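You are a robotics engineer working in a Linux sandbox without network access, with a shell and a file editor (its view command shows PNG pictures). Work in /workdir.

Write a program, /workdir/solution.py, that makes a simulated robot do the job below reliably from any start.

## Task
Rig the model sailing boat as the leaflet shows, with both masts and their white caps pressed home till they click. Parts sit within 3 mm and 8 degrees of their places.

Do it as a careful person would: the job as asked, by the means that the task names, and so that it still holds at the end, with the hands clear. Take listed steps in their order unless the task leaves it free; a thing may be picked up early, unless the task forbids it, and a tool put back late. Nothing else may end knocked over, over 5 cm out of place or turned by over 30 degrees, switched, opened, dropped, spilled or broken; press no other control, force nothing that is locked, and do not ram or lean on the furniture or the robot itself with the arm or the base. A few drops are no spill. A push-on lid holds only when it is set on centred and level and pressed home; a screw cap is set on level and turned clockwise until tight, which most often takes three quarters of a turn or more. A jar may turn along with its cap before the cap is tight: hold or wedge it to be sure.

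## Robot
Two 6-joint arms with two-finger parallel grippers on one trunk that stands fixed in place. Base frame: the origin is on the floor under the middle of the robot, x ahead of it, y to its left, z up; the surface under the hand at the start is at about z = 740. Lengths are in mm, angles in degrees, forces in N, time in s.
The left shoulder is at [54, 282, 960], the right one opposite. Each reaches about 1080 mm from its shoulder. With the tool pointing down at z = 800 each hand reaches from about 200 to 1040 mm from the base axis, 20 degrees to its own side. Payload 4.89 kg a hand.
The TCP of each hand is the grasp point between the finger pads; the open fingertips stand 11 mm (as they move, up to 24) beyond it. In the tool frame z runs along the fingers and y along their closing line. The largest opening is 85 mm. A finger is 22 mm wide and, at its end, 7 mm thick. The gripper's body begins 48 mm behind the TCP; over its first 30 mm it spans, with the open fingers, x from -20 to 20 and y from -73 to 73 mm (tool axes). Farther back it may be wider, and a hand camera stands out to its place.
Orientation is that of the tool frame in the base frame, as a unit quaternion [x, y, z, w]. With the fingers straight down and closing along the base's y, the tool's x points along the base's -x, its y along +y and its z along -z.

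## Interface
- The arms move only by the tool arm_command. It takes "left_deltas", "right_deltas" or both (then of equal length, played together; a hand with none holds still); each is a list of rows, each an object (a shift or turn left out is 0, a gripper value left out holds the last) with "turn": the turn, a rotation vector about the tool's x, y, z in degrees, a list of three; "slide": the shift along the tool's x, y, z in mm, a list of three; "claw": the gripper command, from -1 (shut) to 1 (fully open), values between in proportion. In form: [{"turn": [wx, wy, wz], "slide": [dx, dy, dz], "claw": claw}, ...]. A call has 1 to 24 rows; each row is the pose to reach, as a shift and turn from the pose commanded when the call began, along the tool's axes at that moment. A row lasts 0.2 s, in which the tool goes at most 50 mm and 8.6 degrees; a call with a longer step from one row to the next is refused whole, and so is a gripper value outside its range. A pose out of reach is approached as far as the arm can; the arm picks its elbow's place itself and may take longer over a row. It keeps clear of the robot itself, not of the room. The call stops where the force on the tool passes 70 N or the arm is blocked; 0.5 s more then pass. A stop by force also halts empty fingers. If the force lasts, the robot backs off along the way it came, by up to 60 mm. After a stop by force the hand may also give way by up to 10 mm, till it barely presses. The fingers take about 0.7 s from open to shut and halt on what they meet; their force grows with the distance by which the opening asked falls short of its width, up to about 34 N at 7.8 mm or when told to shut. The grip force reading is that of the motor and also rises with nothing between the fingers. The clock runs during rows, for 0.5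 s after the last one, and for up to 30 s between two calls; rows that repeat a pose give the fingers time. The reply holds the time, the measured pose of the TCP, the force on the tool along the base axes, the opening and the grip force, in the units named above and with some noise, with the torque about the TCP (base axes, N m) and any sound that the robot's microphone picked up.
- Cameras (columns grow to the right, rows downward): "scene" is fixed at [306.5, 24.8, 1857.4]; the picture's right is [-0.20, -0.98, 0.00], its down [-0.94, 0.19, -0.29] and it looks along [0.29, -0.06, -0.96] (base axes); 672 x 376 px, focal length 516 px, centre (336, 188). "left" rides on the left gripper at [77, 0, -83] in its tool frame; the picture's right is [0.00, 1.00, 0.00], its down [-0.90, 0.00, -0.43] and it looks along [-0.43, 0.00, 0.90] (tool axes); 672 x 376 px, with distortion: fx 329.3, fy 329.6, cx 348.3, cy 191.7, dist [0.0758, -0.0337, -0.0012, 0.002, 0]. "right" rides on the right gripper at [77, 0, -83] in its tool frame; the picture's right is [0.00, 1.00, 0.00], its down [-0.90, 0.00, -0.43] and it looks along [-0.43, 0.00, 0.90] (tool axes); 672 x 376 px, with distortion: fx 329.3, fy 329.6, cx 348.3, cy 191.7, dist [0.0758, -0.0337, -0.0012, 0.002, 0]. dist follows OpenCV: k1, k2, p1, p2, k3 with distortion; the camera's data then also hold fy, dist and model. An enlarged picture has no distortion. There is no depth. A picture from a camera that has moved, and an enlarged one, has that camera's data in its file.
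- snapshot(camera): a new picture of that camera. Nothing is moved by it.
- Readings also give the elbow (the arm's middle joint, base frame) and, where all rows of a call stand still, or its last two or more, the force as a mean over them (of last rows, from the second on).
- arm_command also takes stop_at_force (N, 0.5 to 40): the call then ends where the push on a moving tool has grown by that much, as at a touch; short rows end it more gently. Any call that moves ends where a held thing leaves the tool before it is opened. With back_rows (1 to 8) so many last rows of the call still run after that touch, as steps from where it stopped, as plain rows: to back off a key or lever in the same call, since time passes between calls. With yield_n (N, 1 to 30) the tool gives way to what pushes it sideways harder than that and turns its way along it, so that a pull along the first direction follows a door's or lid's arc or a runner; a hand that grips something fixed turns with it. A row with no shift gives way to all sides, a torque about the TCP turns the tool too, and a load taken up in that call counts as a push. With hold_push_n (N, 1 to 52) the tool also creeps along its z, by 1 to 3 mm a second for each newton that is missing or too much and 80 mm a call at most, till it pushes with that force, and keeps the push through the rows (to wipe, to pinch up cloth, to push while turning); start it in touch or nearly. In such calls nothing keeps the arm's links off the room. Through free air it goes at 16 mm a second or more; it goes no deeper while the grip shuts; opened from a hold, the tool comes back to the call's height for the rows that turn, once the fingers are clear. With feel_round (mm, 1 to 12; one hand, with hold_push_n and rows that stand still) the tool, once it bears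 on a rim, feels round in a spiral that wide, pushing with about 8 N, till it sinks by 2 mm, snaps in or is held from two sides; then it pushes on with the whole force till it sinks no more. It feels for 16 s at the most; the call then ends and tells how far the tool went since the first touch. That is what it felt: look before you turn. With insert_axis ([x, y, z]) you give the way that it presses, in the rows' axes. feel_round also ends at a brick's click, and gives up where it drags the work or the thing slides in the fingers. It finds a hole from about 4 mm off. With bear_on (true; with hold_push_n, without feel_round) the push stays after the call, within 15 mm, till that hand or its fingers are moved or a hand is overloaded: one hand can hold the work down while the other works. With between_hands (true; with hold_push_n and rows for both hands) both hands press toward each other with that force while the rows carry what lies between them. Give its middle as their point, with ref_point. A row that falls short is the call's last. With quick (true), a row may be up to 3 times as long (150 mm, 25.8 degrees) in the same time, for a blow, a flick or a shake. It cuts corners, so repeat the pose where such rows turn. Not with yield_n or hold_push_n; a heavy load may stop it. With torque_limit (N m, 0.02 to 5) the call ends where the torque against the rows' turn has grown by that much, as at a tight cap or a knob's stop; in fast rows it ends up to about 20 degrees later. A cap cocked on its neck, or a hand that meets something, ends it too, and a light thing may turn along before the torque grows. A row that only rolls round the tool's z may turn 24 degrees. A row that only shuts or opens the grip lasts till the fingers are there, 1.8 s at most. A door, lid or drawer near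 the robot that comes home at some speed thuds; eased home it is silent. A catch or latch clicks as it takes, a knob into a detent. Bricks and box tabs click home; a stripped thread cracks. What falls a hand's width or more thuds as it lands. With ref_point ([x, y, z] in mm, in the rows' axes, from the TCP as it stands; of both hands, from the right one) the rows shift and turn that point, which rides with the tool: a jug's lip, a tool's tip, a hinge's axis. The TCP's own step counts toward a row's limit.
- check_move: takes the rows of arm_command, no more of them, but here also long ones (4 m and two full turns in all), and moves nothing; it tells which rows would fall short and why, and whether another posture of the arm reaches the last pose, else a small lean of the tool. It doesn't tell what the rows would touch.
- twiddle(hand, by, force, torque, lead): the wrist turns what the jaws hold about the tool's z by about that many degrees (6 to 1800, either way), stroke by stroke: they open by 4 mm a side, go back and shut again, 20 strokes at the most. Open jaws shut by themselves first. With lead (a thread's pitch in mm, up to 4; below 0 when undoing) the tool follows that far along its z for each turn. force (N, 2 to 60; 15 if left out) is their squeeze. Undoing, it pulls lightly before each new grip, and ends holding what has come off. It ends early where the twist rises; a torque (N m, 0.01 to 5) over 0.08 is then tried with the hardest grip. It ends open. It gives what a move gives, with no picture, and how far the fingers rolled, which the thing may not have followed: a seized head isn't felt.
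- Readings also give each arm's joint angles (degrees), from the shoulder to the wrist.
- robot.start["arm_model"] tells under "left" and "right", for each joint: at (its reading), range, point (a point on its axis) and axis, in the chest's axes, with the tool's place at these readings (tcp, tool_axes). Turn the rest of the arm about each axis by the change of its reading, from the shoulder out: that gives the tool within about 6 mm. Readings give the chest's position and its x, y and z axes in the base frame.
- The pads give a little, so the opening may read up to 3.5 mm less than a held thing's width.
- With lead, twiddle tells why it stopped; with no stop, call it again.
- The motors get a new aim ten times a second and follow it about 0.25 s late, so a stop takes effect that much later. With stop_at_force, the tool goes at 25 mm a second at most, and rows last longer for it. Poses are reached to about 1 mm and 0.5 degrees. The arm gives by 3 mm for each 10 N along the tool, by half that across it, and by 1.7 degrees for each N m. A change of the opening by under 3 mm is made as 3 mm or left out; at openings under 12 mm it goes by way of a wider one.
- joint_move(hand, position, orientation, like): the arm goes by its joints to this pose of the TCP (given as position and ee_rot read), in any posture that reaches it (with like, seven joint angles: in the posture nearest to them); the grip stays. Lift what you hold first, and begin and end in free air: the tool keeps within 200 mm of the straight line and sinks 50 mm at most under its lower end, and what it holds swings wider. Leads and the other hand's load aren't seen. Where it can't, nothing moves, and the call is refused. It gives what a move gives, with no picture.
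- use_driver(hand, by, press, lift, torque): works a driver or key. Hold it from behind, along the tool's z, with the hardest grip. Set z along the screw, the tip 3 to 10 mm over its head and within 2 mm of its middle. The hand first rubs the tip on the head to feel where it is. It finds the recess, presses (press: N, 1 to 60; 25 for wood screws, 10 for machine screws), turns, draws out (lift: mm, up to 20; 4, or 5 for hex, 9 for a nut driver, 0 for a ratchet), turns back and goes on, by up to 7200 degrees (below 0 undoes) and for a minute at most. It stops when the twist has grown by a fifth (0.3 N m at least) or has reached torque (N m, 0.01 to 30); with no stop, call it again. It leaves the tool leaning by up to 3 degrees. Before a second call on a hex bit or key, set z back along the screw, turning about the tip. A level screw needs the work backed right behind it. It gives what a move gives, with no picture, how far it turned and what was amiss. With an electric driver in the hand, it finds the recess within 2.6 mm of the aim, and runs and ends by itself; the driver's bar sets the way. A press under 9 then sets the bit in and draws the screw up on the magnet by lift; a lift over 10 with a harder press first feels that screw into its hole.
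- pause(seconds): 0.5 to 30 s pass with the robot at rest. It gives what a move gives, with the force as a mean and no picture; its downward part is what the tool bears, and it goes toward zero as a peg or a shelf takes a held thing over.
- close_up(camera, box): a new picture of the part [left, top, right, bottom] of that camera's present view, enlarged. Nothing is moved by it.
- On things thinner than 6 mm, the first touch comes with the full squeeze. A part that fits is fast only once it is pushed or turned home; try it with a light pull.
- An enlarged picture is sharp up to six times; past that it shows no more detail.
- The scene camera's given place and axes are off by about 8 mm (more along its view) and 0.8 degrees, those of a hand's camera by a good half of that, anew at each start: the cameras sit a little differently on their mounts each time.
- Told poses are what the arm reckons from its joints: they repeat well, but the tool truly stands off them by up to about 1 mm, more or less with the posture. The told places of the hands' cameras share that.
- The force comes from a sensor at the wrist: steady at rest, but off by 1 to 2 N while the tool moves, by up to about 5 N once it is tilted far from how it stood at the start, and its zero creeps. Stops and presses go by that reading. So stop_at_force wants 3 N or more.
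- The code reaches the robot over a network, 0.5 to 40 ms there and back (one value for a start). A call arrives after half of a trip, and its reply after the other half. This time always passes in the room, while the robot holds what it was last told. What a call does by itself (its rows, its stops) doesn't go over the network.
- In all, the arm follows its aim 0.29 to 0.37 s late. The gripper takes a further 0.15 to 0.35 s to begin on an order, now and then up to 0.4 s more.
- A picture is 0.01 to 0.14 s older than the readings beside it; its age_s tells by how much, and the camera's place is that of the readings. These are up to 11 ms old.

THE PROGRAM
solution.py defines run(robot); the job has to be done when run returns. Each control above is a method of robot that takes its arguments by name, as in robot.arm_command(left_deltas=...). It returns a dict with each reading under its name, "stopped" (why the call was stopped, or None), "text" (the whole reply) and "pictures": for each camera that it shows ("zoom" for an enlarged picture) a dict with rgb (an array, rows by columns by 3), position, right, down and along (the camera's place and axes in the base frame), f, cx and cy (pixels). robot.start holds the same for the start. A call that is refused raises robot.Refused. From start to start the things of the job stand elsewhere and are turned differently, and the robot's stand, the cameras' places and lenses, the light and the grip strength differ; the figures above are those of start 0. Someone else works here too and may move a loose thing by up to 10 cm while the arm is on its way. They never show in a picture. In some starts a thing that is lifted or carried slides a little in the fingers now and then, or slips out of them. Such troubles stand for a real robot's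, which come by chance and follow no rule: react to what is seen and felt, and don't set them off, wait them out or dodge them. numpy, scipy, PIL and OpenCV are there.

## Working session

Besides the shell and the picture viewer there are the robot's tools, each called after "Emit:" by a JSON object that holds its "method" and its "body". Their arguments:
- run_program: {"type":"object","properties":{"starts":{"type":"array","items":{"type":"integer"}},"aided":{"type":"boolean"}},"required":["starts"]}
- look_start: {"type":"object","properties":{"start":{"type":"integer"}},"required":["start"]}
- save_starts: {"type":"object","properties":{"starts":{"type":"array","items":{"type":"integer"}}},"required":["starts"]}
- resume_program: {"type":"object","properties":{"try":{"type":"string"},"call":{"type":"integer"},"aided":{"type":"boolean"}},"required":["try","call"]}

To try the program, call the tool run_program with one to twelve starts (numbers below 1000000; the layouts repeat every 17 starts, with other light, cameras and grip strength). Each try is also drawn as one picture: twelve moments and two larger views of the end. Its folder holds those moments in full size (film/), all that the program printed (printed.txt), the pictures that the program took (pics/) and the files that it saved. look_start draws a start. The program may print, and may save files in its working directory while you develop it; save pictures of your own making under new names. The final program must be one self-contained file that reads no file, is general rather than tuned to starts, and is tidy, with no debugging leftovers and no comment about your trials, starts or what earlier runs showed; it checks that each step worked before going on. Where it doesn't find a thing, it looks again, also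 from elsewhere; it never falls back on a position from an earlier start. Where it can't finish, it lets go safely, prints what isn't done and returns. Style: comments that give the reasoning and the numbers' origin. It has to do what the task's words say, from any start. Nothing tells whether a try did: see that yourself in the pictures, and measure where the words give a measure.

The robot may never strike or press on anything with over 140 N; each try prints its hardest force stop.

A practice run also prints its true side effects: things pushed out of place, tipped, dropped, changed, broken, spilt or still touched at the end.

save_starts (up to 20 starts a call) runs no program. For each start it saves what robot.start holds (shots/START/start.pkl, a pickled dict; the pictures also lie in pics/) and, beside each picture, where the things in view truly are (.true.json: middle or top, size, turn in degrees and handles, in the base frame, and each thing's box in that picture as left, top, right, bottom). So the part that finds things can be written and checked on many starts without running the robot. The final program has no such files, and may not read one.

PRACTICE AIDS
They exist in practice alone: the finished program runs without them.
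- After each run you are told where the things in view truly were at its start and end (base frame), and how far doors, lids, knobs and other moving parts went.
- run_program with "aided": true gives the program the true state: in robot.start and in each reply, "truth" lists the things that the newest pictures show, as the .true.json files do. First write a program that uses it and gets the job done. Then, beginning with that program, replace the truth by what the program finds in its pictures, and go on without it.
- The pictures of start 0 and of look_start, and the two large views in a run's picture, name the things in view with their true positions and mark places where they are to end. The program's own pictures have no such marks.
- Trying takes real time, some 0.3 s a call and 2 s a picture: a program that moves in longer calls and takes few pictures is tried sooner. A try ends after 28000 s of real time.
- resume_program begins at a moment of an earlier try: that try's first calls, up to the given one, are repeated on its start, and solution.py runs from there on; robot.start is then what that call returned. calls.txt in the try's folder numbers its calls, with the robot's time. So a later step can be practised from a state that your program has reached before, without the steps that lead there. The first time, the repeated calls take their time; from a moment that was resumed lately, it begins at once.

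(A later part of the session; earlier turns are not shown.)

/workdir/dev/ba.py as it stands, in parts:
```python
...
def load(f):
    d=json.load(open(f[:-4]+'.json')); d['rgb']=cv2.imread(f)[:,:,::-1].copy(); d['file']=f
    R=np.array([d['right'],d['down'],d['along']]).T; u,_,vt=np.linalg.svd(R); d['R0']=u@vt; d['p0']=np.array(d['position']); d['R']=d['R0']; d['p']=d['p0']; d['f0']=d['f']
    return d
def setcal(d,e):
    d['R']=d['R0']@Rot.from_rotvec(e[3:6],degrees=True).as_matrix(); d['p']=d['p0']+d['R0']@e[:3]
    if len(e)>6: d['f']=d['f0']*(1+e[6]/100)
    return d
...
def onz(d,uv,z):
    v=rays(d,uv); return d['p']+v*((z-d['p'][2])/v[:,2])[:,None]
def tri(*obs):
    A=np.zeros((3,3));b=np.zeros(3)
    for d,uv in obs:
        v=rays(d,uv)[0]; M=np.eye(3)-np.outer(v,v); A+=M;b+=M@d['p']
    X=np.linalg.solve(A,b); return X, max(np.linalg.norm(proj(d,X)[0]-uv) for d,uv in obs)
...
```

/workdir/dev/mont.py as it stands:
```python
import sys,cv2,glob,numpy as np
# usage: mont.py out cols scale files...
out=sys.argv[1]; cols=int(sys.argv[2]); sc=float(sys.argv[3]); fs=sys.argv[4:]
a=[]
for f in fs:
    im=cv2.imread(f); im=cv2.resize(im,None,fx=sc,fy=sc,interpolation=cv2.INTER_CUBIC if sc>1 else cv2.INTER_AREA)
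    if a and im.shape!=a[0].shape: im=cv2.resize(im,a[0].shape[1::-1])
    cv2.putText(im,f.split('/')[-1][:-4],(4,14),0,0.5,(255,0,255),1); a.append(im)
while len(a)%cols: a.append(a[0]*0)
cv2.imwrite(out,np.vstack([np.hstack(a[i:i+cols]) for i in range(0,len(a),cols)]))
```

View /tmp/m.png

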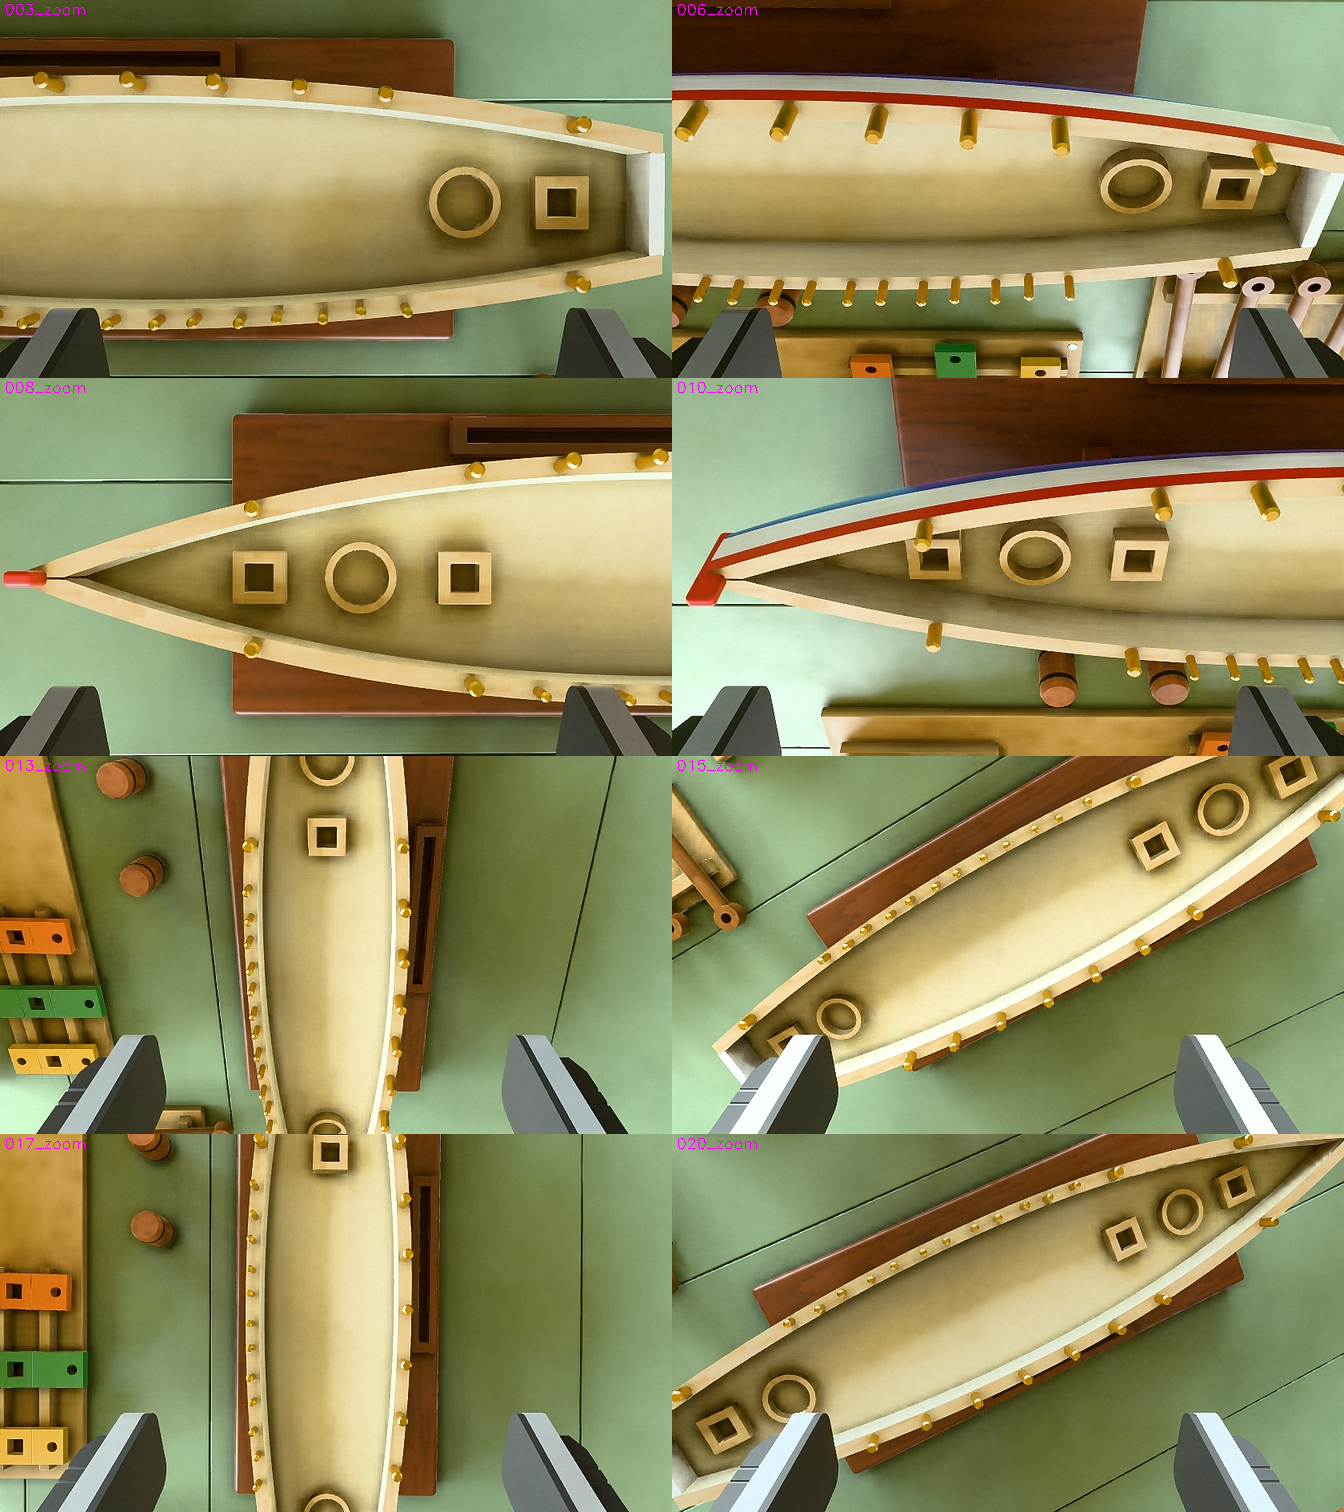

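```bash
cd /workdir/dev; cat > t1.py <<'E'
from ba import *
np.set_printoptions(precision=1,suppress=True,linewidth=150)
C=pickle.load(open('cal.pkl','rb'))
def V(run,n,c): return setcal(load(glob.glob(f'../runs/{run:03d}_*/pics/{n:03d}_zoom.png')[0]),C[c])
a=V(5,3,'L6');b=V(5,6,'L6');c=V(5,8,'L6');d=V(5,10,'L6')
def H(P): P=np.atleast_2d(P); return np.c_[17-P[:,1],P[:,0]-531,P[:,2]-740]
def T(name,*o): X,e=tri(*o); print(name,H(X)[0],round(e,1))
T('pin6',(a,(386,93)),(b,(390,149)))
T('pin5',(a,(300,86)),(b,(297,142)))
T('th st',(a,(584,124)),(b,(597,167)))
T('th st p',(a,(583,285)),(b,(557,280)))
T('guide',(a,(407,312)),(b,(398,297)))
T('ring',(a,(465,202)),(b,(464,186)))
T('step',(a,(562,202)),(b,(560,189)))
T('step corner',(a,(588,177)),(b,(590,170)))
T('gun corner',(a,(662,273)),(b,(641,248)))
T('stand corner',(a,(453,40)),(V(4,24,'L6'),(513,110)))
T('ring2',(c,(360,199)),(d,(363,180)))
T('step2',(c,(464,199)),(d,(468,182)))
T('step3',(c,(259,199)),(d,(262,181)))
T('pin m',(c,(476,91)),(d,(492,133)))
T('pin f',(c,(252,130)),(d,(250,164)))
T('pin mp',(c,(476,310)),(d,(462,292)))
T('pin1',(c,(573,82)),(d,(599,134)))
T('stem',(c,(3,200)),(d,(16,222)))
e=V(5,22,'L6') if glob.glob('../runs/005*/pics/022_zoom.png') else V(5,23,'L6'); f=V(5,25,'L6')
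T('slot in',(e,(127,173)),(f,(131,198)))
T('slot in2',(e,(559,201)),(f,(554,219)))
T('slot out',(e,(586,222)),(f,(574,233)))
T('slot out2',(e,(102,153)),(f,(97,184)))
print(H(onz(b,[(31,288),(62,300),(106,300),(133,302),(177,304),(209,304),(252,304),(283,302),(323,302),(357,299),(398,297)],740+93)))
print(H(onz(a,[(41,79),(127,79),(213,81),(300,86),(386,93)],740+96)))
E
python3 t1.py
```

```text
pin6 [-131.5  -32.9  100.1] 0.6
pin5 [-99.6 -35.6 100. ] 0.6
th st [-206.5  -21.7   95.2] 0.8
th st p [-205.8   39.2   94.8] 0.5
guide [-139.4   49.    96.2] 0.4
ring [-166.     8.3   70.7] 0.3
step [-205.6    8.3   72.2] 0.2
step corner [-215.9   -1.9   72.3] 0.8
gun corner [-244.8   36.9   77.7] 2.3
stand corner [-171.2  -72.1   11.5] 0.7
ring2 [106.9   6.6  70.9] 0.3
step2 [63.7  6.7 71.9] 0.9
step3 [148.7   6.4  71.8] 0.2
pin m [ 63.5 -34.6  94.9] 0.8
pin f [148.6 -20.3  94.3] 0.1
pin mp [64.2 48.1 95.5] 0.2
pin1 [ 28.4 -37.2  99.1] 0.8
stem [241.5   5.8  97.5] 0.6
slot in [ 53.8 -63.4  28.7] 2.7
slot in2 [-57.2 -55.9  29.1] 0.0
slot out [-63.7 -50.4  29.1] 1.6
slot out2 [ 61.  -68.7  28.7] 0.0
[[  18.7   48.5   93. ]
 [   7.4   56.3   93. ]
 [ -12.1   56.1   93. ]
 [ -23.7   57.4   93. ]
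 [ -42.9   58.5   93. ]
 [ -57.    58.4   93. ]
 [ -76.    58.2   93. ]
 [ -89.8   56.7   93. ]
 [-107.3   56.5   93. ]
 [-122.2   54.3   93. ]
 [-140.    52.8   93. ]]
[[  -1.4  -39.1   96. ]
 [ -33.9  -39.    96. ]
 [ -66.4  -38.2   96. ]
 [ -99.2  -36.2   96. ]
 [-131.6  -33.4   96. ]]
```

```bash
cd /workdir/dev; cat > eng0.py <<'E'
"""offline engine for measuring"""
import numpy as np, cv2, glob, pickle
from scipy.spatial.transform import Rotation as Rot
from scipy.interpolate import CubicSpline
from ba import load
np.set_printoptions(precision=2,suppress=True,linewidth=170)
def unit(v): v=np.asarray(v,float); return v/np.linalg.norm(v,axis=-1,keepdims=True)
def pose(p=(0,0,0),r=(0,0,0)):
    T=np.eye(4); T[:3,:3]=Rot.from_rotvec(r,degrees=True).as_matrix(); T[:3,3]=p; return T
def ap(T,P): return np.asarray(P,float)@T[:3,:3].T+T[:3,3]
def frame(z):
    z=unit(z); x=unit(np.cross([0,1,0] if abs(z[1])<.9 else [1,0,0],z)); return np.c_[x,np.cross(z,x),z]
class Model:
    def __init__(s): s.E=[]; s.S=[]
    def line(s,a,b,r=0,n=8):
        a,b=np.array(a,float),np.array(b,float); t=(np.arange(n)+.5)/n*.9+.05
        for q in ([r,-r] if r else [0]): s.E.append(np.c_[a+t[:,None]*(b-a),np.tile(unit(b-a),(n,1)),np.full(n,q)])
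    def loop(s,P,n=8):
        for i in range(len(P)): s.line(P[i-1],P[i],n=n)
    def circle(s,c,r,ax=(0,0,1),n=16):
        F=frame(ax); a=np.arange(n)*2*np.pi/n; s.E.append(np.c_[c+r*np.c_[np.cos(a),np.sin(a),0*a]@F.T,np.c_[-np.sin(a),np.cos(a),0*a]@F.T,0*a])
    def rect(s,c,w,h,n=8): s.loop([np.add(c,(i*w/2,j*h/2,0)) for i,j in ((1,1),(-1,1),(-1,-1),(1,-1))],n)
    def box(s,c,size,R=np.eye(3),edges=True,n=8,bottom=False):
        h=np.array(size)/2; c=np.array(c,float); s.S.append((c,R,h,0))
        if edges:
            for k in range(3):
                for i in (1,-1):
                    for j in (1,-1):
                        a=np.roll([1,i,j],k)*h; b=np.roll([-1,i,j],k)*h
                        if bottom or max(a[2],b[2])>0: s.line(c+R@a,c+R@b,n=n)
    def rod(s,a,b,r,n=8):
        a,b=np.array(a,float),np.array(b,float); s.S.append(((a+b)/2,frame(b-a),np.array([r,r,np.linalg.norm(b-a)/2]),1))
        if n: s.line(a,b,r,n)
    def done(s): s.E=np.vstack(s.E); return s
def points(m,T,cam):
    P=ap(T,m.E[:,:3]); t=m.E[:,3:6]@T[:3,:3].T; r=m.E[:,6:]
    return P+r*unit(np.cross(t,P-cam)),t
def hidden(m,T,P,cam):
    I=np.linalg.inv(T); P=ap(I,P); d=unit(ap(I,cam)-P); out=np.zeros(len(P),bool)
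    for c,R,h,rd in m.S:
        o=(P-c)@R; v=d@R; v=np.where(abs(v)<1e-9,1e-9,v); h=np.maximum(h-.35,.05)
        a=(-h-o)/v; b=(h-o)/v; lo=np.minimum(a,b).max(1); hi=np.maximum(a,b).min(1)
        if rd:
            A=(v[:,:2]**2).sum(1); B=(o[:,:2]*v[:,:2]).sum(1); D=B*B-A*((o[:,:2]**2).sum(1)-h[0]**2); q=np.sqrt(np.maximum(D,0))
            lo=np.maximum(lo,(-B-q)/A); hi=np.minimum(hi,(-B+q)/A)
        out|=(hi>np.maximum(lo,0)+1e-3)
    return out
def project(v,C,P):
    q=(P-C[:3,3])@C[:3,:3]; return q[:,:2]/q[:,2:]*v['f']+[v['cx']+v.get('o',0),v['cy']+v.get('o',0)]
def match(v,C,P,t,L):
    if 'im' not in v: v['im']=cv2.GaussianBlur(v['rgb'].astype(np.float32),(0,0),.7)
    u=project(v,C,P); d=unit(project(v,C,P+t*.1)-u); n=np.c_[-d[:,1],d[:,0]]
    k=int(np.ceil(L*2))+2; s=np.arange(-k,k+1)
    pr=0
    for a in (-1,0,1):
        g=(u[:,None]+a*d[:,None]+s[None,:,None]*n[:,None]).astype(np.float32)
        pr=pr+cv2.remap(v['im'],g[...,0],g[...,1],cv2.INTER_LINEAR,borderMode=cv2.BORDER_REPLICATE)/3
    g=np.linalg.norm(pr[:,2:]-pr[:,:-2],axis=2)/2; s=s[1:-1]
    pk=(g[:,1:-1]>=g[:,2:])&(g[:,1:-1]>g[:,:-2]); sc=pk*g[:,1:-1]/(g[:,1:-1]+15)*np.exp(-.5*(s[1:-1]/L)**2)
    i=sc.argmax(1)+1; r=np.arange(len(i)); a,b,c=g[r,i-1],g[r,i],g[r,i+1]
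    off=s[i]+np.clip(.5*(a-c)/np.minimum(a-2*b+c,-1e-6),-.5,.5)
    w=(b>4)*b/(b+12)*(sc.max(1)>0)*(u[:,0]>4)*(u[:,0]<668)*(u[:,1]>4)*(u[:,1]<372)
    return u+n*off[:,None],n,w
def view(run,n):
    d=load(glob.glob(f'../runs/{run:03d}_*/pics/{n:03d}_zoom.png')[0]); C=np.eye(4); C[:3,:3]=d['R0']; C[:3,3]=d['p0']; d['C']=C; d['name']=f'{run}.{n}'; d['o']=-.5; return d
def fit(build,par,free,views,cal,Ls=(2,2,1,1,.6,.4),freecal=False,vprior=(.4,.06),show=True,dv=None):
    """build(par)-> list of (model,T)"""
    par=dict(par); cal=np.array(cal,float); dv=np.zeros((len(views),6)) if dv is None else dv
    cam=lambda i,cal,dv: views[i]['C']@pose(cal[:3],cal[3:6])@pose(dv[:3],dv[3:])
    for L in Ls:
        objs=build(par); alt=[build({**par,k:par[k]+1e-3}) for k in free]; nf=len(free); N=nf+6+6*len(views)
        H=np.zeros((N,N)); g=np.zeros(N); st=[]
        for i,v in enumerate(views):
            C=cam(i,cal,dv[i]); pts=lambda O,C: [np.vstack(x) for x in zip(*[points(m,T,C[:3,3]) for m,T in O])]
            P,t=pts(objs,C); ok=np.ones(len(P),bool); u=project(v,C,P); ok&=(abs(u-[336,188])<[332,184]).all(1)
            for m,T in objs: ok[ok]&=~hidden(m,T,P[ok],C[:3,3])
            ok&=abs((unit(P-C[:3,3])*t).sum(1))<.95
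            if ok.sum()<5: st.append('-'); v['dr']=(u[ok],u[ok],u[ok,0]*0); continue
            mm=np.linalg.norm(P[ok]-C[:3,3],axis=1).mean()/v['f']
            q,n,w=match(v,C,P[ok],t[ok],max(1,L/mm)); f=lambda P,C: ((project(v,C,P[ok])-q)*n).sum(1)*mm
            r=f(P,C); J=np.zeros((len(r),N))
            for k,O in enumerate(alt): J[:,k]=(f(pts(O,C)[0],C)-r)/1e-3
            for k in range(6):
                e=np.eye(6)[k]*1e-3; J[:,nf+6+6*i+k]=(f(P,cam(i,cal,dv[i]+e))-r)/1e-3
                if freecal: J[:,nf+k]=J[:,nf+6+6*i+k]
            W=w/(1+(r/(L*.6))**2)**2/.3**2/4; H+=J.T@(J*W[:,None]); g+=J.T@(W*r); st.append('%.2f'%np.median(abs(r[w>0]))); v['dr']=(u[ok],q,w)
        pw=np.r_[np.full(nf+6,.02),np.tile(np.repeat(1/np.array(vprior)**2,3),len(views))]; g[nf+6:]+=pw[nf+6:]*dv.ravel()
        x=-np.linalg.solve(H+np.diag(pw),g)
        for k,key in enumerate(free): par[key]+=x[k]
        cal+=x[nf:nf+6]; dv=dv+x[nf+6:].reshape(-1,6)
    if show:
        sd=np.sqrt(np.diag(np.linalg.inv(H+np.diag(pw))))
        print('res',*st); print('cal',cal); print(', '.join(f'{k}={par[k]:.2f}'+('?' if sd[i]>.6 else '') for i,k in enumerate(free)))
    return par,cal,dv
def draw(views,out='/tmp/m.png',cols=2):
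    A=[]
    for v in views:
        im=v['rgb'][:,:,::-1].copy()
        for u,q,w in zip(*v['dr']): cv2.circle(im,tuple((u*16).astype(int)),16,(255,0,0) if w>0 and np.linalg.norm(u-q)<1.2 else (255,0,255),-1,cv2.LINE_AA,4)
        A.append(im)
    while len(A)%cols: A.append(A[0]*0)
    cv2.imwrite(out,np.vstack([np.hstack(A[i:i+cols]) for i in range(0,len(A),cols)]))
E
cat > mh.py <<'E'
from eng0 import *
KX=[-240,-180,-120,-60,0,60,120,180,228]
def hull(p):
    m=Model(); X=np.array(KX,float); o=CubicSpline(X,[p[f'o{i}'] for i in range(9)]); n=CubicSpline(X,[p[f'i{i}'] for i in range(9)]); z=p['gz']
    x=np.linspace(-235,205,70)
    for s in (1,-1):
        for c in (o,n): m.E.append(np.c_[x,s*c(x),z+0*x,unit(np.c_[1+0*x,s*c(x,1),0*x]),0*x])
        xs=np.linspace(-242,220,25)
        for a,b in zip(xs,xs[1:]):
            A,B=[np.array([q,s*(o(q)+n(q))/2,z-11]) for q in (a,b)]; m.box((A+B)/2,(np.linalg.norm(B-A)+1,(o(a)-n(a))*.9,22),pose(r=(0,0,np.degrees(np.arctan2(*(B-A)[1::-1]))))[:3,:3],edges=False)
            m.box(((a+b)/2,0,z-32),(b-a+1,2*o((a+b)/2)-10,20),edges=False)
    def pin(x,y,top,r,ch,rt):
        m.rod((x,y,z),(x,y,top-ch),r,n=3); m.circle((x,y,top),rt,n=8); m.circle((x,y,top-ch),r,n=8); m.rod((x,y,z),(x,y,top),rt,n=0)
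    for k in 'amf':
        for s in (1,-1): pin(p['x'+k],s*p['y'+k],p['tt'],p['pr'],p['ch'],p['rt'])
        m.box((p['x'+k],0,p['sz']-7),(p['so'],p['so'],14),n=5); m.rect((p['x'+k],0,p['sz']),p['si'],p['si'],5)
    for i in range(6):
        x=p['px']-p['pp']*i; pin(x,-p[f'py{i}'],p['pt'],p['pr'],p['ch'],p['rt'])
        for s in (1,-1):
            xx=x+s*p['gd']; pin(xx,(o(xx)+n(xx))/2+p['gy'],p['gt'],p['gr'],p['gch'],p['grt'])
    for k in ('k1','k2'):
        m.circle((p[k],0,p['kz']),p['ko'],n=24); m.circle((p[k],0,p['kz']),p['ki'],n=24); m.rod((p[k],0,p['kz']-10),(p[k],0,p['kz']),p['ko'],n=2)
    m.box((p['bx'],p['by'],p['bz']/2),(p['bl'],p['bw'],p['bz']),n=16)
    m.box((p['nx'],p['ny'],(p['nz']+p['bz'])/2),(p['nl'],p['nw'],p['nz']-p['bz']),n=12); m.rect((p['nx'],p['ny'],p['nz']),p['nil'],p['niw'],12)
    return [(m.done(),pose((p['X'],p['Y'],740),(0,0,p['A'])))]
P=dict(X=538,Y=17,A=-90.4,gz=82,tt=95,pr=3,ch=1.2,rt=1.8,xa=-206,xm=64,xf=149,ya=30.5,ym=41.4,yf=26.5,sz=72,so=21,si=11.3,px=29,pp=32,pt=100,gd=9,gy=0,gt=96,gr=2,gch=.8,grt=1.2,k1=-166,k2=107,kz=71,ko=14.6,ki=11.6,bx=-2,by=-5,bz=14,bl=338,bw=150,nx=-1.5,ny=-66.5,nz=29,nl=124,nw=18,nil=111.2,niw=7.2)
for i,y in enumerate([44,45.7,46,45.3,43.3,40.5]): P[f'py{i}']=y
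cx=[-206,-131.5,-99.6,-67,-34,-2,28,64,149,228]; cy=[30.5,40.5,43.3,45.3,46,45.7,44,41.4,26.5,2]
c=np.polyfit(cx,cy,4)
for i,x in enumerate(KX): P[f'o{i}']=np.polyval(c,x)+3.7; P[f'i{i}']=np.polyval(c,x)-3.7
if __name__=='__main__':
    V=[view(5,n) for n in (3,6,8,10,13,15,17,20,22,25)]+[view(4,n) for n in (3,5,8,10,12,14,17,19,21,24)]
    cal=pickle.load(open('cal.pkl','rb'))['L6']
    P,cal,dv=fit(hull,P,['X','Y','A'],V,cal,Ls=(3,3,2,2,1),freecal=True)
    P,cal,dv=fit(hull,P,[k for k in P if k!='xm'],V,cal,Ls=(2,1.5,1,1,.6,.6,.4,.4),freecal=True,dv=dv)
    print(dv); draw([V[i] for i in (0,1,3,8,9,11)]); pickle.dump((P,cal,dv),open('hull.pkl','wb'))
E
ls ../runs/005_start6/pics/*zoom.png | xargs -n1 basename | tr '\n' ' '; time python3 mh.py
```

```text
003_zoom.png 006_zoom.png 008_zoom.png 010_zoom.png 013_zoom.png 015_zoom.png 017_zoom.png 020_zoom.png 022_zoom.png 025_zoom.png 027_zoom.png 029_zoom.png 032_zoom.png 034_zoom.png 036_zoom.png 039_zoom.png 041_zoom.png 044_zoom.png 048_zoom.png 050_zoom.png 054_zoom.png 056_zoom.png 058_zoom.png 061_zoom.png 064_zoom.png 067_zoom.png 069_zoom.png res 0.32 0.37 0.30 0.49 0.40 0.50 0.47 0.52 0.23 0.14 0.18 0.22 0.35 0.18 0.18 0.29 0.26 0.32 0.35 0.50
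cal [ 1.5  -1.94 -4.74 -0.39 -0.16 -0.03]
X=538.37, Y=16.93, A=-90.33
res 0.08 0.06 0.05 0.06 0.14 0.10 0.13 0.11 0.08 0.09 0.04 0.03 0.04 0.04 0.04 0.04 0.06 0.06 0.05 0.13
cal [ 1.58 -0.99 -6.3  -0.2  -0.19 -0.07]
X=538.34, Y=16.91, A=-90.32, gz=85.10, tt=97.23, pr=2.98, ch=1.20, rt=1.98, xa=-206.02, xf=148.91, ya=30.40, ym=41.32, yf=26.76, sz=71.91, so=21.82, si=11.82, px=29.03, pp=32.01, pt=101.23, gd=8.79, gy=-0.07, gt=97.05, gr=1.96, gch=0.76, grt=1.55, k1=-166.04, k2=106.97, kz=71.07, ko=14.78, ki=11.65, bx=-1.12, by=-5.20, bz=17.40, bl=338.97, bw=149.64, nx=-1.09, ny=-67.22, nz=28.82, nl=125.86, nw=18.08, nil=111.76, niw=7.28, py0=44.36, py1=45.75, py2=46.06, py3=45.42, py4=43.69, py5=40.94, o0=27.83, i0=19.67, o1=38.79, i1=30.64, o2=46.08, i2=37.99, o3=49.67, i3=41.61, o4=49.71, i4=41.64, o5=45.81, i5=37.72, o6=36.97, i6=28.86, o7=22.71, i7=14.59, o8=7.09, i8=-1.33
[[ 0.1  -0.11 -0.18  0.    0.01  0.01]
 [-0.02 -0.14  0.13  0.01 -0.01 -0.01]
 [-0.15 -0.03 -0.   -0.   -0.02  0.01]
 [-0.19 -0.04  0.14  0.01 -0.01 -0.03]
 [ 0.19  0.04  0.27  0.01  0.04  0.  ]
 [ 0.07  0.04 -0.21 -0.    0.02  0.05]
 [-0.05  0.12  0.07 -0.02 -0.01  0.01]
 [ 0.02  0.07 -0.09 -0.01  0.02  0.02]
 [ 0.   -0.19  0.12  0.01 -0.   -0.  ]
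 [ 0.09 -0.02  0.05  0.    0.01 -0.  ]
 [-0.13 -0.08 -0.1   0.01 -0.01  0.  ]
 [ 0.01  0.07 -0.03 -0.01 -0.    0.01]
 [ 0.01  0.11 -0.07 -0.01 -0.    0.01]
 [-0.02 -0.03 -0.09  0.   -0.   -0.01]
 [-0.06  0.06 -0.01 -0.   -0.01 -0.  ]
 [ 0.22  0.08 -0.06 -0.01  0.02  0.  ]
 [-0.06 -0.12  0.09  0.01 -0.01 -0.03]
 [ 0.03 -0.12  0.15  0.01  0.01 -0.  ]
 [ 0.2   0.14 -0.03 -0.01  0.02 -0.02]
 [-0.26  0.15 -0.15 -0.01 -0.05 -0.  ]]
real	0m15.065s
user	0m21.597s
sys	0m0.249s
```

View /tmp/m.png

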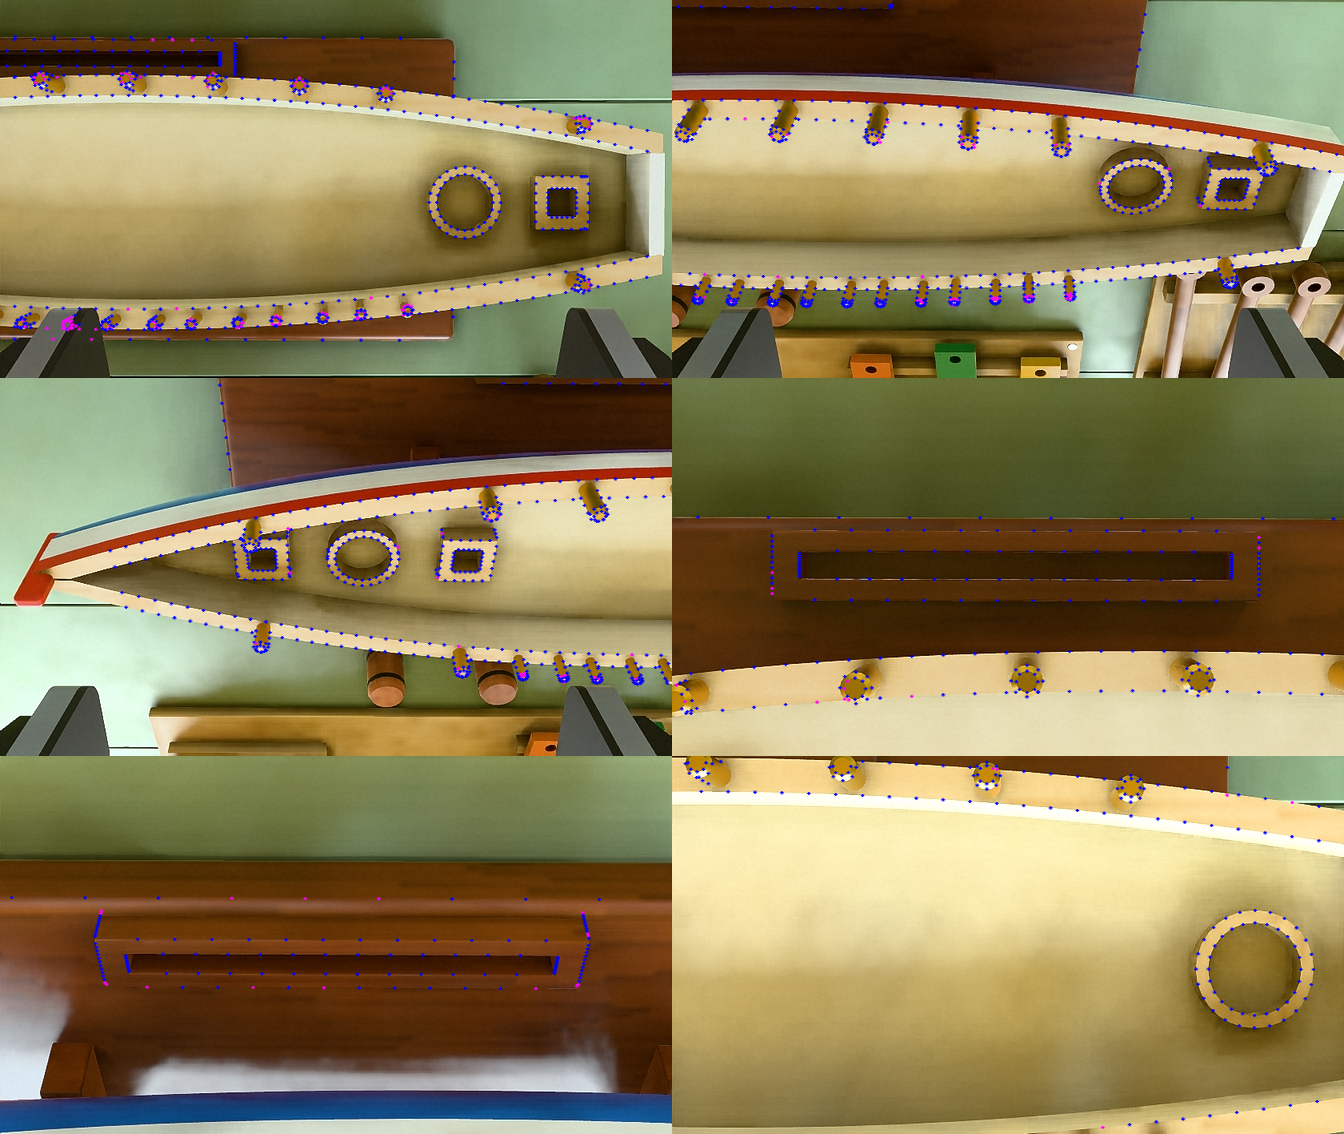

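```bash
cd /workdir/dev; cat > mp.py <<'E'
from eng0 import *
_,cal,_=pickle.load(open('hull.pkl','rb'))
def thw(p,k):
    m=Model(); L=p['L'+k]; m.box((0,0,0),(p['tw'],L,p['th']),n=10,bottom=True); m.rect((0,0,p['th']/2),p['tq'],p['tq'],5)
    for s in (1,-1): m.circle((0,s*p['h'+k],p['th']/2),p['tr'])
    return m.done()
def b1(p):
    m=Model(); m.box((p['cx'],p['cy'],p['tz']/2),(p['W'],p['Lt'],p['tz']),n=30)
    for s in (1,-1): m.box((p['cx']+s*p['rd'],p['ry'],(p['rz']+p['tz'])/2),(p['rw'],p['rl'],p['rz']-p['tz']),n=14)
    return [(thw(p,k),pose((p['x'+k],p['y'+k],740+p['rz']+p['th']/2),(0,0,p['a'+k]))) for k in 'fma']+[(m.done(),pose((0,0,740)))]
P=dict(tw=26,th=7,tq=11.3,tr=3.6,Lf=69.5,Lm=99,La=77,hf=26.75,hm=41.3,ha=30.4,xf=765,yf=151,af=-90,xm=765,ym=95,am=-90,xa=766,ya=38,aa=-91,cx=765,cy=-25,W=78,Lt=404,tz=8,rd=17,ry=95,rz=18,rw=8,rl=150)
V=[view(5,n) for n in (27,29,13,17)]
Q,_,dv=fit(b1,P,[k for k in P if k not in('Lt',)],V,cal,Ls=(2,1.5,1,1,.6,.6,.4,.4)); V1=V
def pole(p):
    m=Model(); m.circle((0,0,p['eh']),p['eo'],n=20); m.circle((0,0,p['eh']),p['ei']);m.circle((0,0,-p['eh']),p['eo'],n=20); m.rod((0,0,-p['eh']),(0,0,p['eh']),p['eo'],n=2)
    m.rod((0,9,0),(0,p['w0'],0),p['r'],n=16); m.rod((0,p['w0'],0),(0,p['w1'],0),p['wr'],n=3); m.circle((0,p['w0'],0),p['wr'],(0,1,0)); m.circle((0,p['w1'],0),p['wr'],(0,1,0)); return m.done()
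def b2(p):
    m=Model(); m.box((p['cx'],p['cy'],p['tz']/2),(p['W'],p['Lt'],p['tz']),n=20)
    for s in 'ab': m.box((p['r'+s],p['cy'],(p['rz']+p['tz'])/2),(p['rw'],p['rl'],p['rz']-p['tz']),n=24)
    q=pole(p)
    return [(q,pose((p['x'],p['y']+32*i,740+p['z']),(0,0,-90))) for i in range(5)]+[(m.done(),pose((0,0,740)))]
P=dict(eh=5.5,eo=9,ei=3.6,r=5.3,wr=5.5,w0=130,w1=148,x=646.5,y=272,z=23.5,cx=720,cy=320,W=130,Lt=200,tz=8,ra=671,rb=769,rz=18,rw=10,rl=190)
V=[view(5,n) for n in (32,34,36,39)]
Q,_,dv=fit(b2,P,list(P),V,cal,Ls=(3,2,1.5,1,1,.6,.6,.4,.4)); V2=V
def keg(p):
    m=Model(); 
    for s in (1,-1):
        m.circle((0,0,s*18),p['r0'],n=20); m.circle((0,0,s*p['z1']),p['r1'],n=20);m.circle((0,0,s*p['z2']),p['r1'],n=20)
        m.line((0,0,s*p['z2']),(0,0,s*16),p['r2'],n=2)
    m.rod((0,0,-10),(0,0,10),p['r'],n=5); m.rod((0,0,-18),(0,0,18),p['r0'],n=0); return m.done()
def b3(p): return [(keg(p),pose((p['x'+k],p['y'+k],p['z']))) for k in 'ab']
P=dict(r0=9.3,r1=11.1,r=11,r2=10.4,z1=8,z2=11,xa=667,ya=-7,xb=669,yb=-73,z=758)
V=[view(5,n) for n in (41,44,13,17)]
Q,_,dv=fit(b3,P,list(P),V,cal,Ls=(1.5,1,1,.6,.6,.4,.4))
draw(V1[:2]+V2[:1]+V2[3:]+V[:2])
E
python3 mp.py
```

```text
res 0.08 0.06 0.94 0.14
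cal [ 1.58 -0.99 -6.3  -0.2  -0.19 -0.07]
tw=25.87, th=6.79, tq=11.24, tr=3.68, Lf=69.38, Lm=98.37, La=76.54, hf=26.75, hm=41.26, ha=30.35, xf=766.59, yf=151.45, af=-89.87, xm=766.59, ym=95.42, am=-89.94, xa=767.59, ya=38.45, aa=-91.31, cx=766.47, cy=-25.89, W=79.91, tz=7.31?, rd=16.98, ry=95.46, rz=18.11?, rw=7.78, rl=149.58
res 0.07 0.04 0.03 0.06
cal [ 1.58 -0.99 -6.3  -0.2  -0.19 -0.07]
eh=5.54, eo=9.02, ei=3.68, r=5.35, wr=5.50, w0=129.83, w1=147.98, x=648.47, y=272.20, z=23.47, cx=720.94, cy=320.24, W=128.80, Lt=199.76, tz=6.80, ra=671.43, rb=766.22, rz=18.41, rw=8.78, rl=191.94
res 0.22 0.27 0.72 0.68
cal [ 1.58 -0.99 -6.3  -0.2  -0.19 -0.07]
r0=9.71, r1=11.07, r=10.62, r2=10.63, z1=8.63, z2=9.93, xa=668.25, ya=-7.19, xb=670.13, yb=-72.98, z=758.13?
```

View /tmp/m.png

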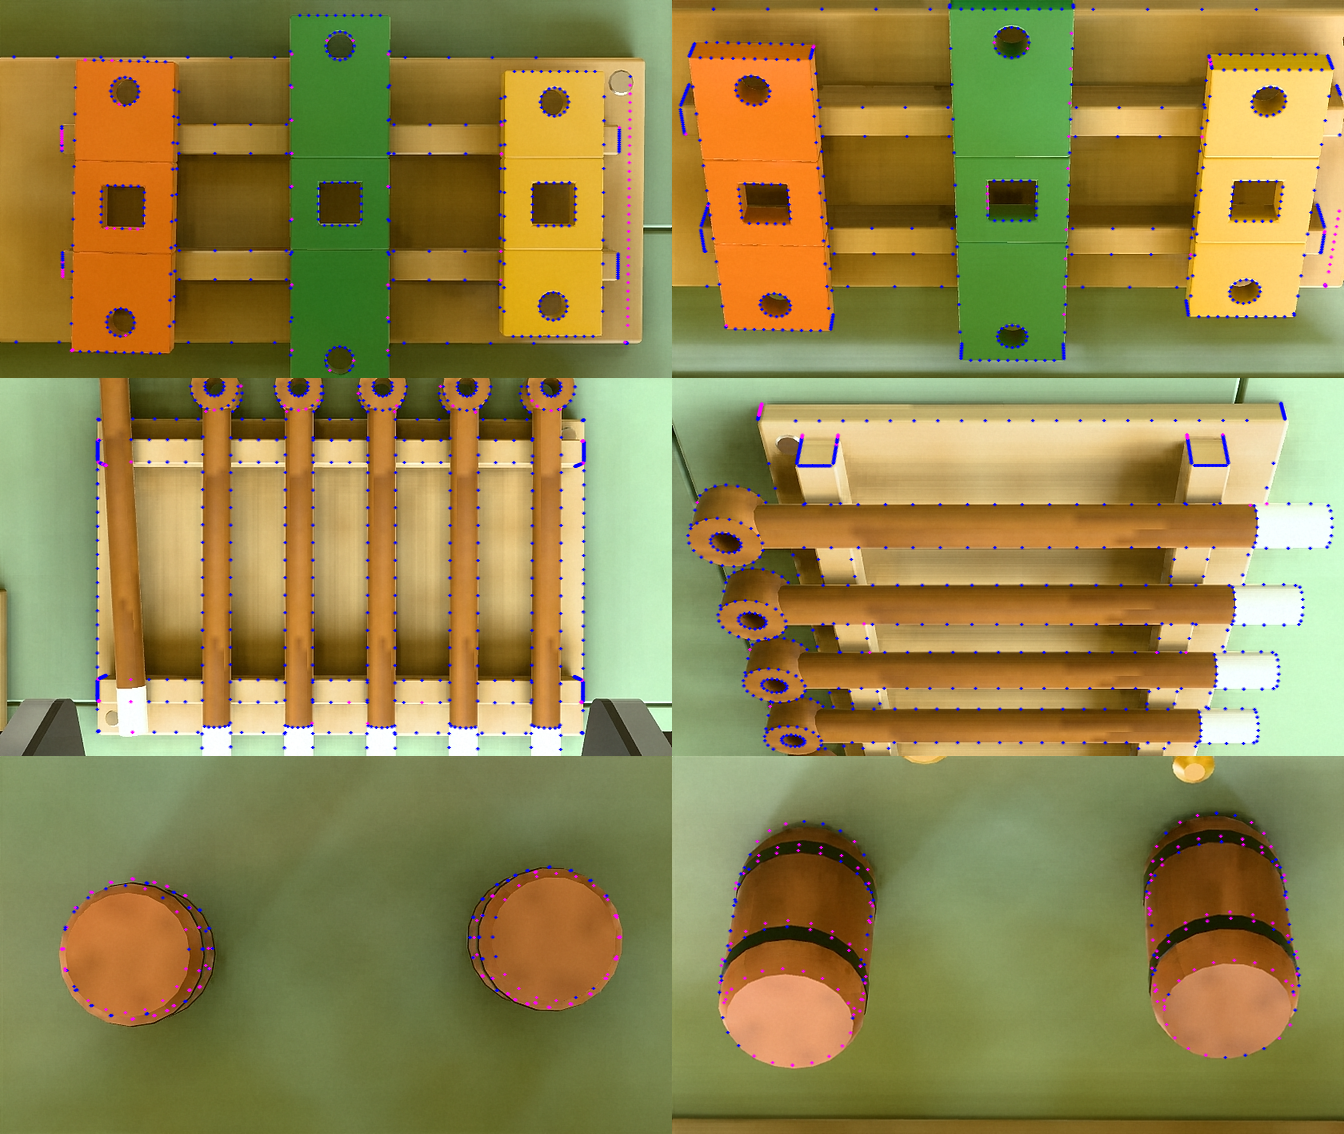

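```bash
cd /workdir/dev; cat > t2.py <<'E'
from ba import *
np.set_printoptions(precision=1,suppress=True,linewidth=150)
C=pickle.load(open('cal.pkl','rb')); C['L6']=pickle.load(open('hull.pkl','rb'))[1]
def V(run,n,c='R4'): return setcal(load(glob.glob(f'../runs/{run:03d}_*/pics/{n:03d}_zoom.png')[0]),C[c])
def T(name,*o): X,e=tri(*o); print(name,X,round(e,1))
a=V(6,2);b=V(6,7)
for n,u,w in [('peak',(150,63),(127,77)),('clew',(408,96),(413,115)),('tack',(424,297),(417,273)),('throat',(220,297),(231,271)),('peg',(113,314),(132,280)),('shoulder',(138,313),(155,280)),('collar',(470,312),(460,281)),('collar0',(503,312),(488,281)),('foot',(578,313),(557,282)),('st1',(291,80),(284,100)),('st2',(341,87),(340,106)),('st3',(328,297),(330,272)),('st4',(377,297),(376,272)),('cap',(108,168),(102,186))]: T(n,(a,u),(b,w))
a=V(6,24);b=V(6,26)
for n,u,w in [('h1',(93,118),(76,161)),('h2',(363,117),(365,158)),('h2c',(337,88),(334,130)),('h2c2',(393,149),(396,183)),('pl',(601,80),(634,76)),('pl2',(601,204),(600,188)),('sm',(433,222),(429,196)),('sm2',(504,326),(488,270)),('oar end',(602,54),(633,150)),('peak',(199,309),(213,258))]: T(n,(a,u),(b,w))
a=V(6,29);b=V(6,31)
for n,u,w in [('end',(56,267),(75,201)),('top',(131,286),(143,259)),('top2',(196,290),(203,270)),('bot',(137,160),(175,132)),('shaft end',(464,191),(465,226)),('b0',(612,123),(589,217)),('b1',(642,188),(616,271)),('b2',(515,217),(513,265)),('b3',(491,143),(496,205)),('b4',(427,177),(440,213)),('b5',(433,207),(434,243))]: T(n,(a,u),(b,w))
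a=V(6,14); print(onz(a,[(393,18),(479,261),(175,210),(443,153),(458,199),(238,313),(261,351),(115,146),(125,162)],746))
a=V(5,44,'L6'); b=V(5,41,'L6'); T('keg top',(a,(117,265)),(b,(127,201)))
E
python3 t2.py; cd ..; python3 dev/mont.py /tmp/m.png 2 1 runs/006_start4/pics/0{16,19,33,36}_zoom.png 2>/dev/null || ls runs/006_start4/pics/
```

```text
peak [ 429.9 -213.4  744.4] 0.8
clew [ 443.4 -115.9  747.9] 1.9
tack [ 518.8 -110.2  750.8] 0.6
throat [ 518.5 -185.9  749.6] 1.0
peg [ 524.7 -226.7  748.3] 0.2
shoulder [ 524.4 -217.2  748.7] 0.1
collar [524.7 -92.5 749.7] 0.5
collar0 [524.8 -80.5 749.8] 0.7
foot [525.3 -52.3 750. ] 0.3
st1 [ 437.1 -160.1  747.8] 2.3
st2 [ 439.8 -141.2  747.5] 1.9
st3 [ 518.6 -145.7  750.2] 0.4
st4 [ 518.8 -127.2  750.1] 0.8
cap [ 470.  -227.2  753.6] 1.2
h1 [ 820.5 -334.9  779.9] 0.2
h2 [ 680.4 -335.2  779.5] 0.4
h2c [ 694.6 -350.6  777.9] 1.1
h2c2 [ 664.5 -318.6  778.6] 0.9
pl [ 542.7 -360.1  745.9] 2.6
pl2 [ 542.5 -288.8  748.3] 0.6
sm [ 638.7 -278.5  742.2] 0.7
sm2 [ 597.  -218.9  747.2] 2.5
oar end [ 569.3 -360.9  809.6] 0.0
peak [ 774.1 -228.8  744. ] 0.1
end [ 570.2 -362.6  810.1] 1.3
top [ 583.  -343.8  810.3] 6.1
top2 [ 581.6 -327.5  810.9] 1.9
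bot [ 562.2 -343.4  782.9] 3.5
shaft end [ 564.8 -257.7  786.2] 0.7
b0 [ 567.1 -212.3  761.8] 2.9
b1 [ 570.5 -205.   780.3] 1.8
b2 [ 569.2 -242.2  791.6] 2.8
b3 [ 564.6 -247.8  772. ] 5.9
b4 [ 564.5 -266.4  783.2] 4.3
b5 [ 572.1 -264.5  788. ] 0.7
[[ 774.9 -229.   746. ]
 [ 894.8 -184.2  746. ]
 [ 867.3 -336.7  746. ]
 [ 839.6 -203.7  746. ]
 [ 862.7 -195.7  746. ]
 [ 921.4 -307.   746. ]
 [ 942.1 -295.8  746. ]
 [ 835.2 -364.4  746. ]
 [ 843.1 -360.   746. ]]
keg top [671.5 -72.9 775.2] 1.7
000_left.json
000_left.png
000_right.json
000_right.png
000_scene.json
000_scene.png
002_zoom.json
002_zoom.png
004_zoom.json
004_zoom.png
007_zoom.json
007_zoom.png
009_zoom.json
009_zoom.png
012_zoom.json
012_zoom.png
014_zoom.json
014_zoom.png
017_zoom.json
017_zoom.png
019_zoom.json
019_zoom.png
022_zoom.json
022_zoom.png
024_zoom.json
024_zoom.png
026_zoom.json
026_zoom.png
029_zoom.json
029_zoom.png
031_zoom.json
031_zoom.png
033_zoom.json
033_zoom.png
036_zoom.json
036_zoom.png
```

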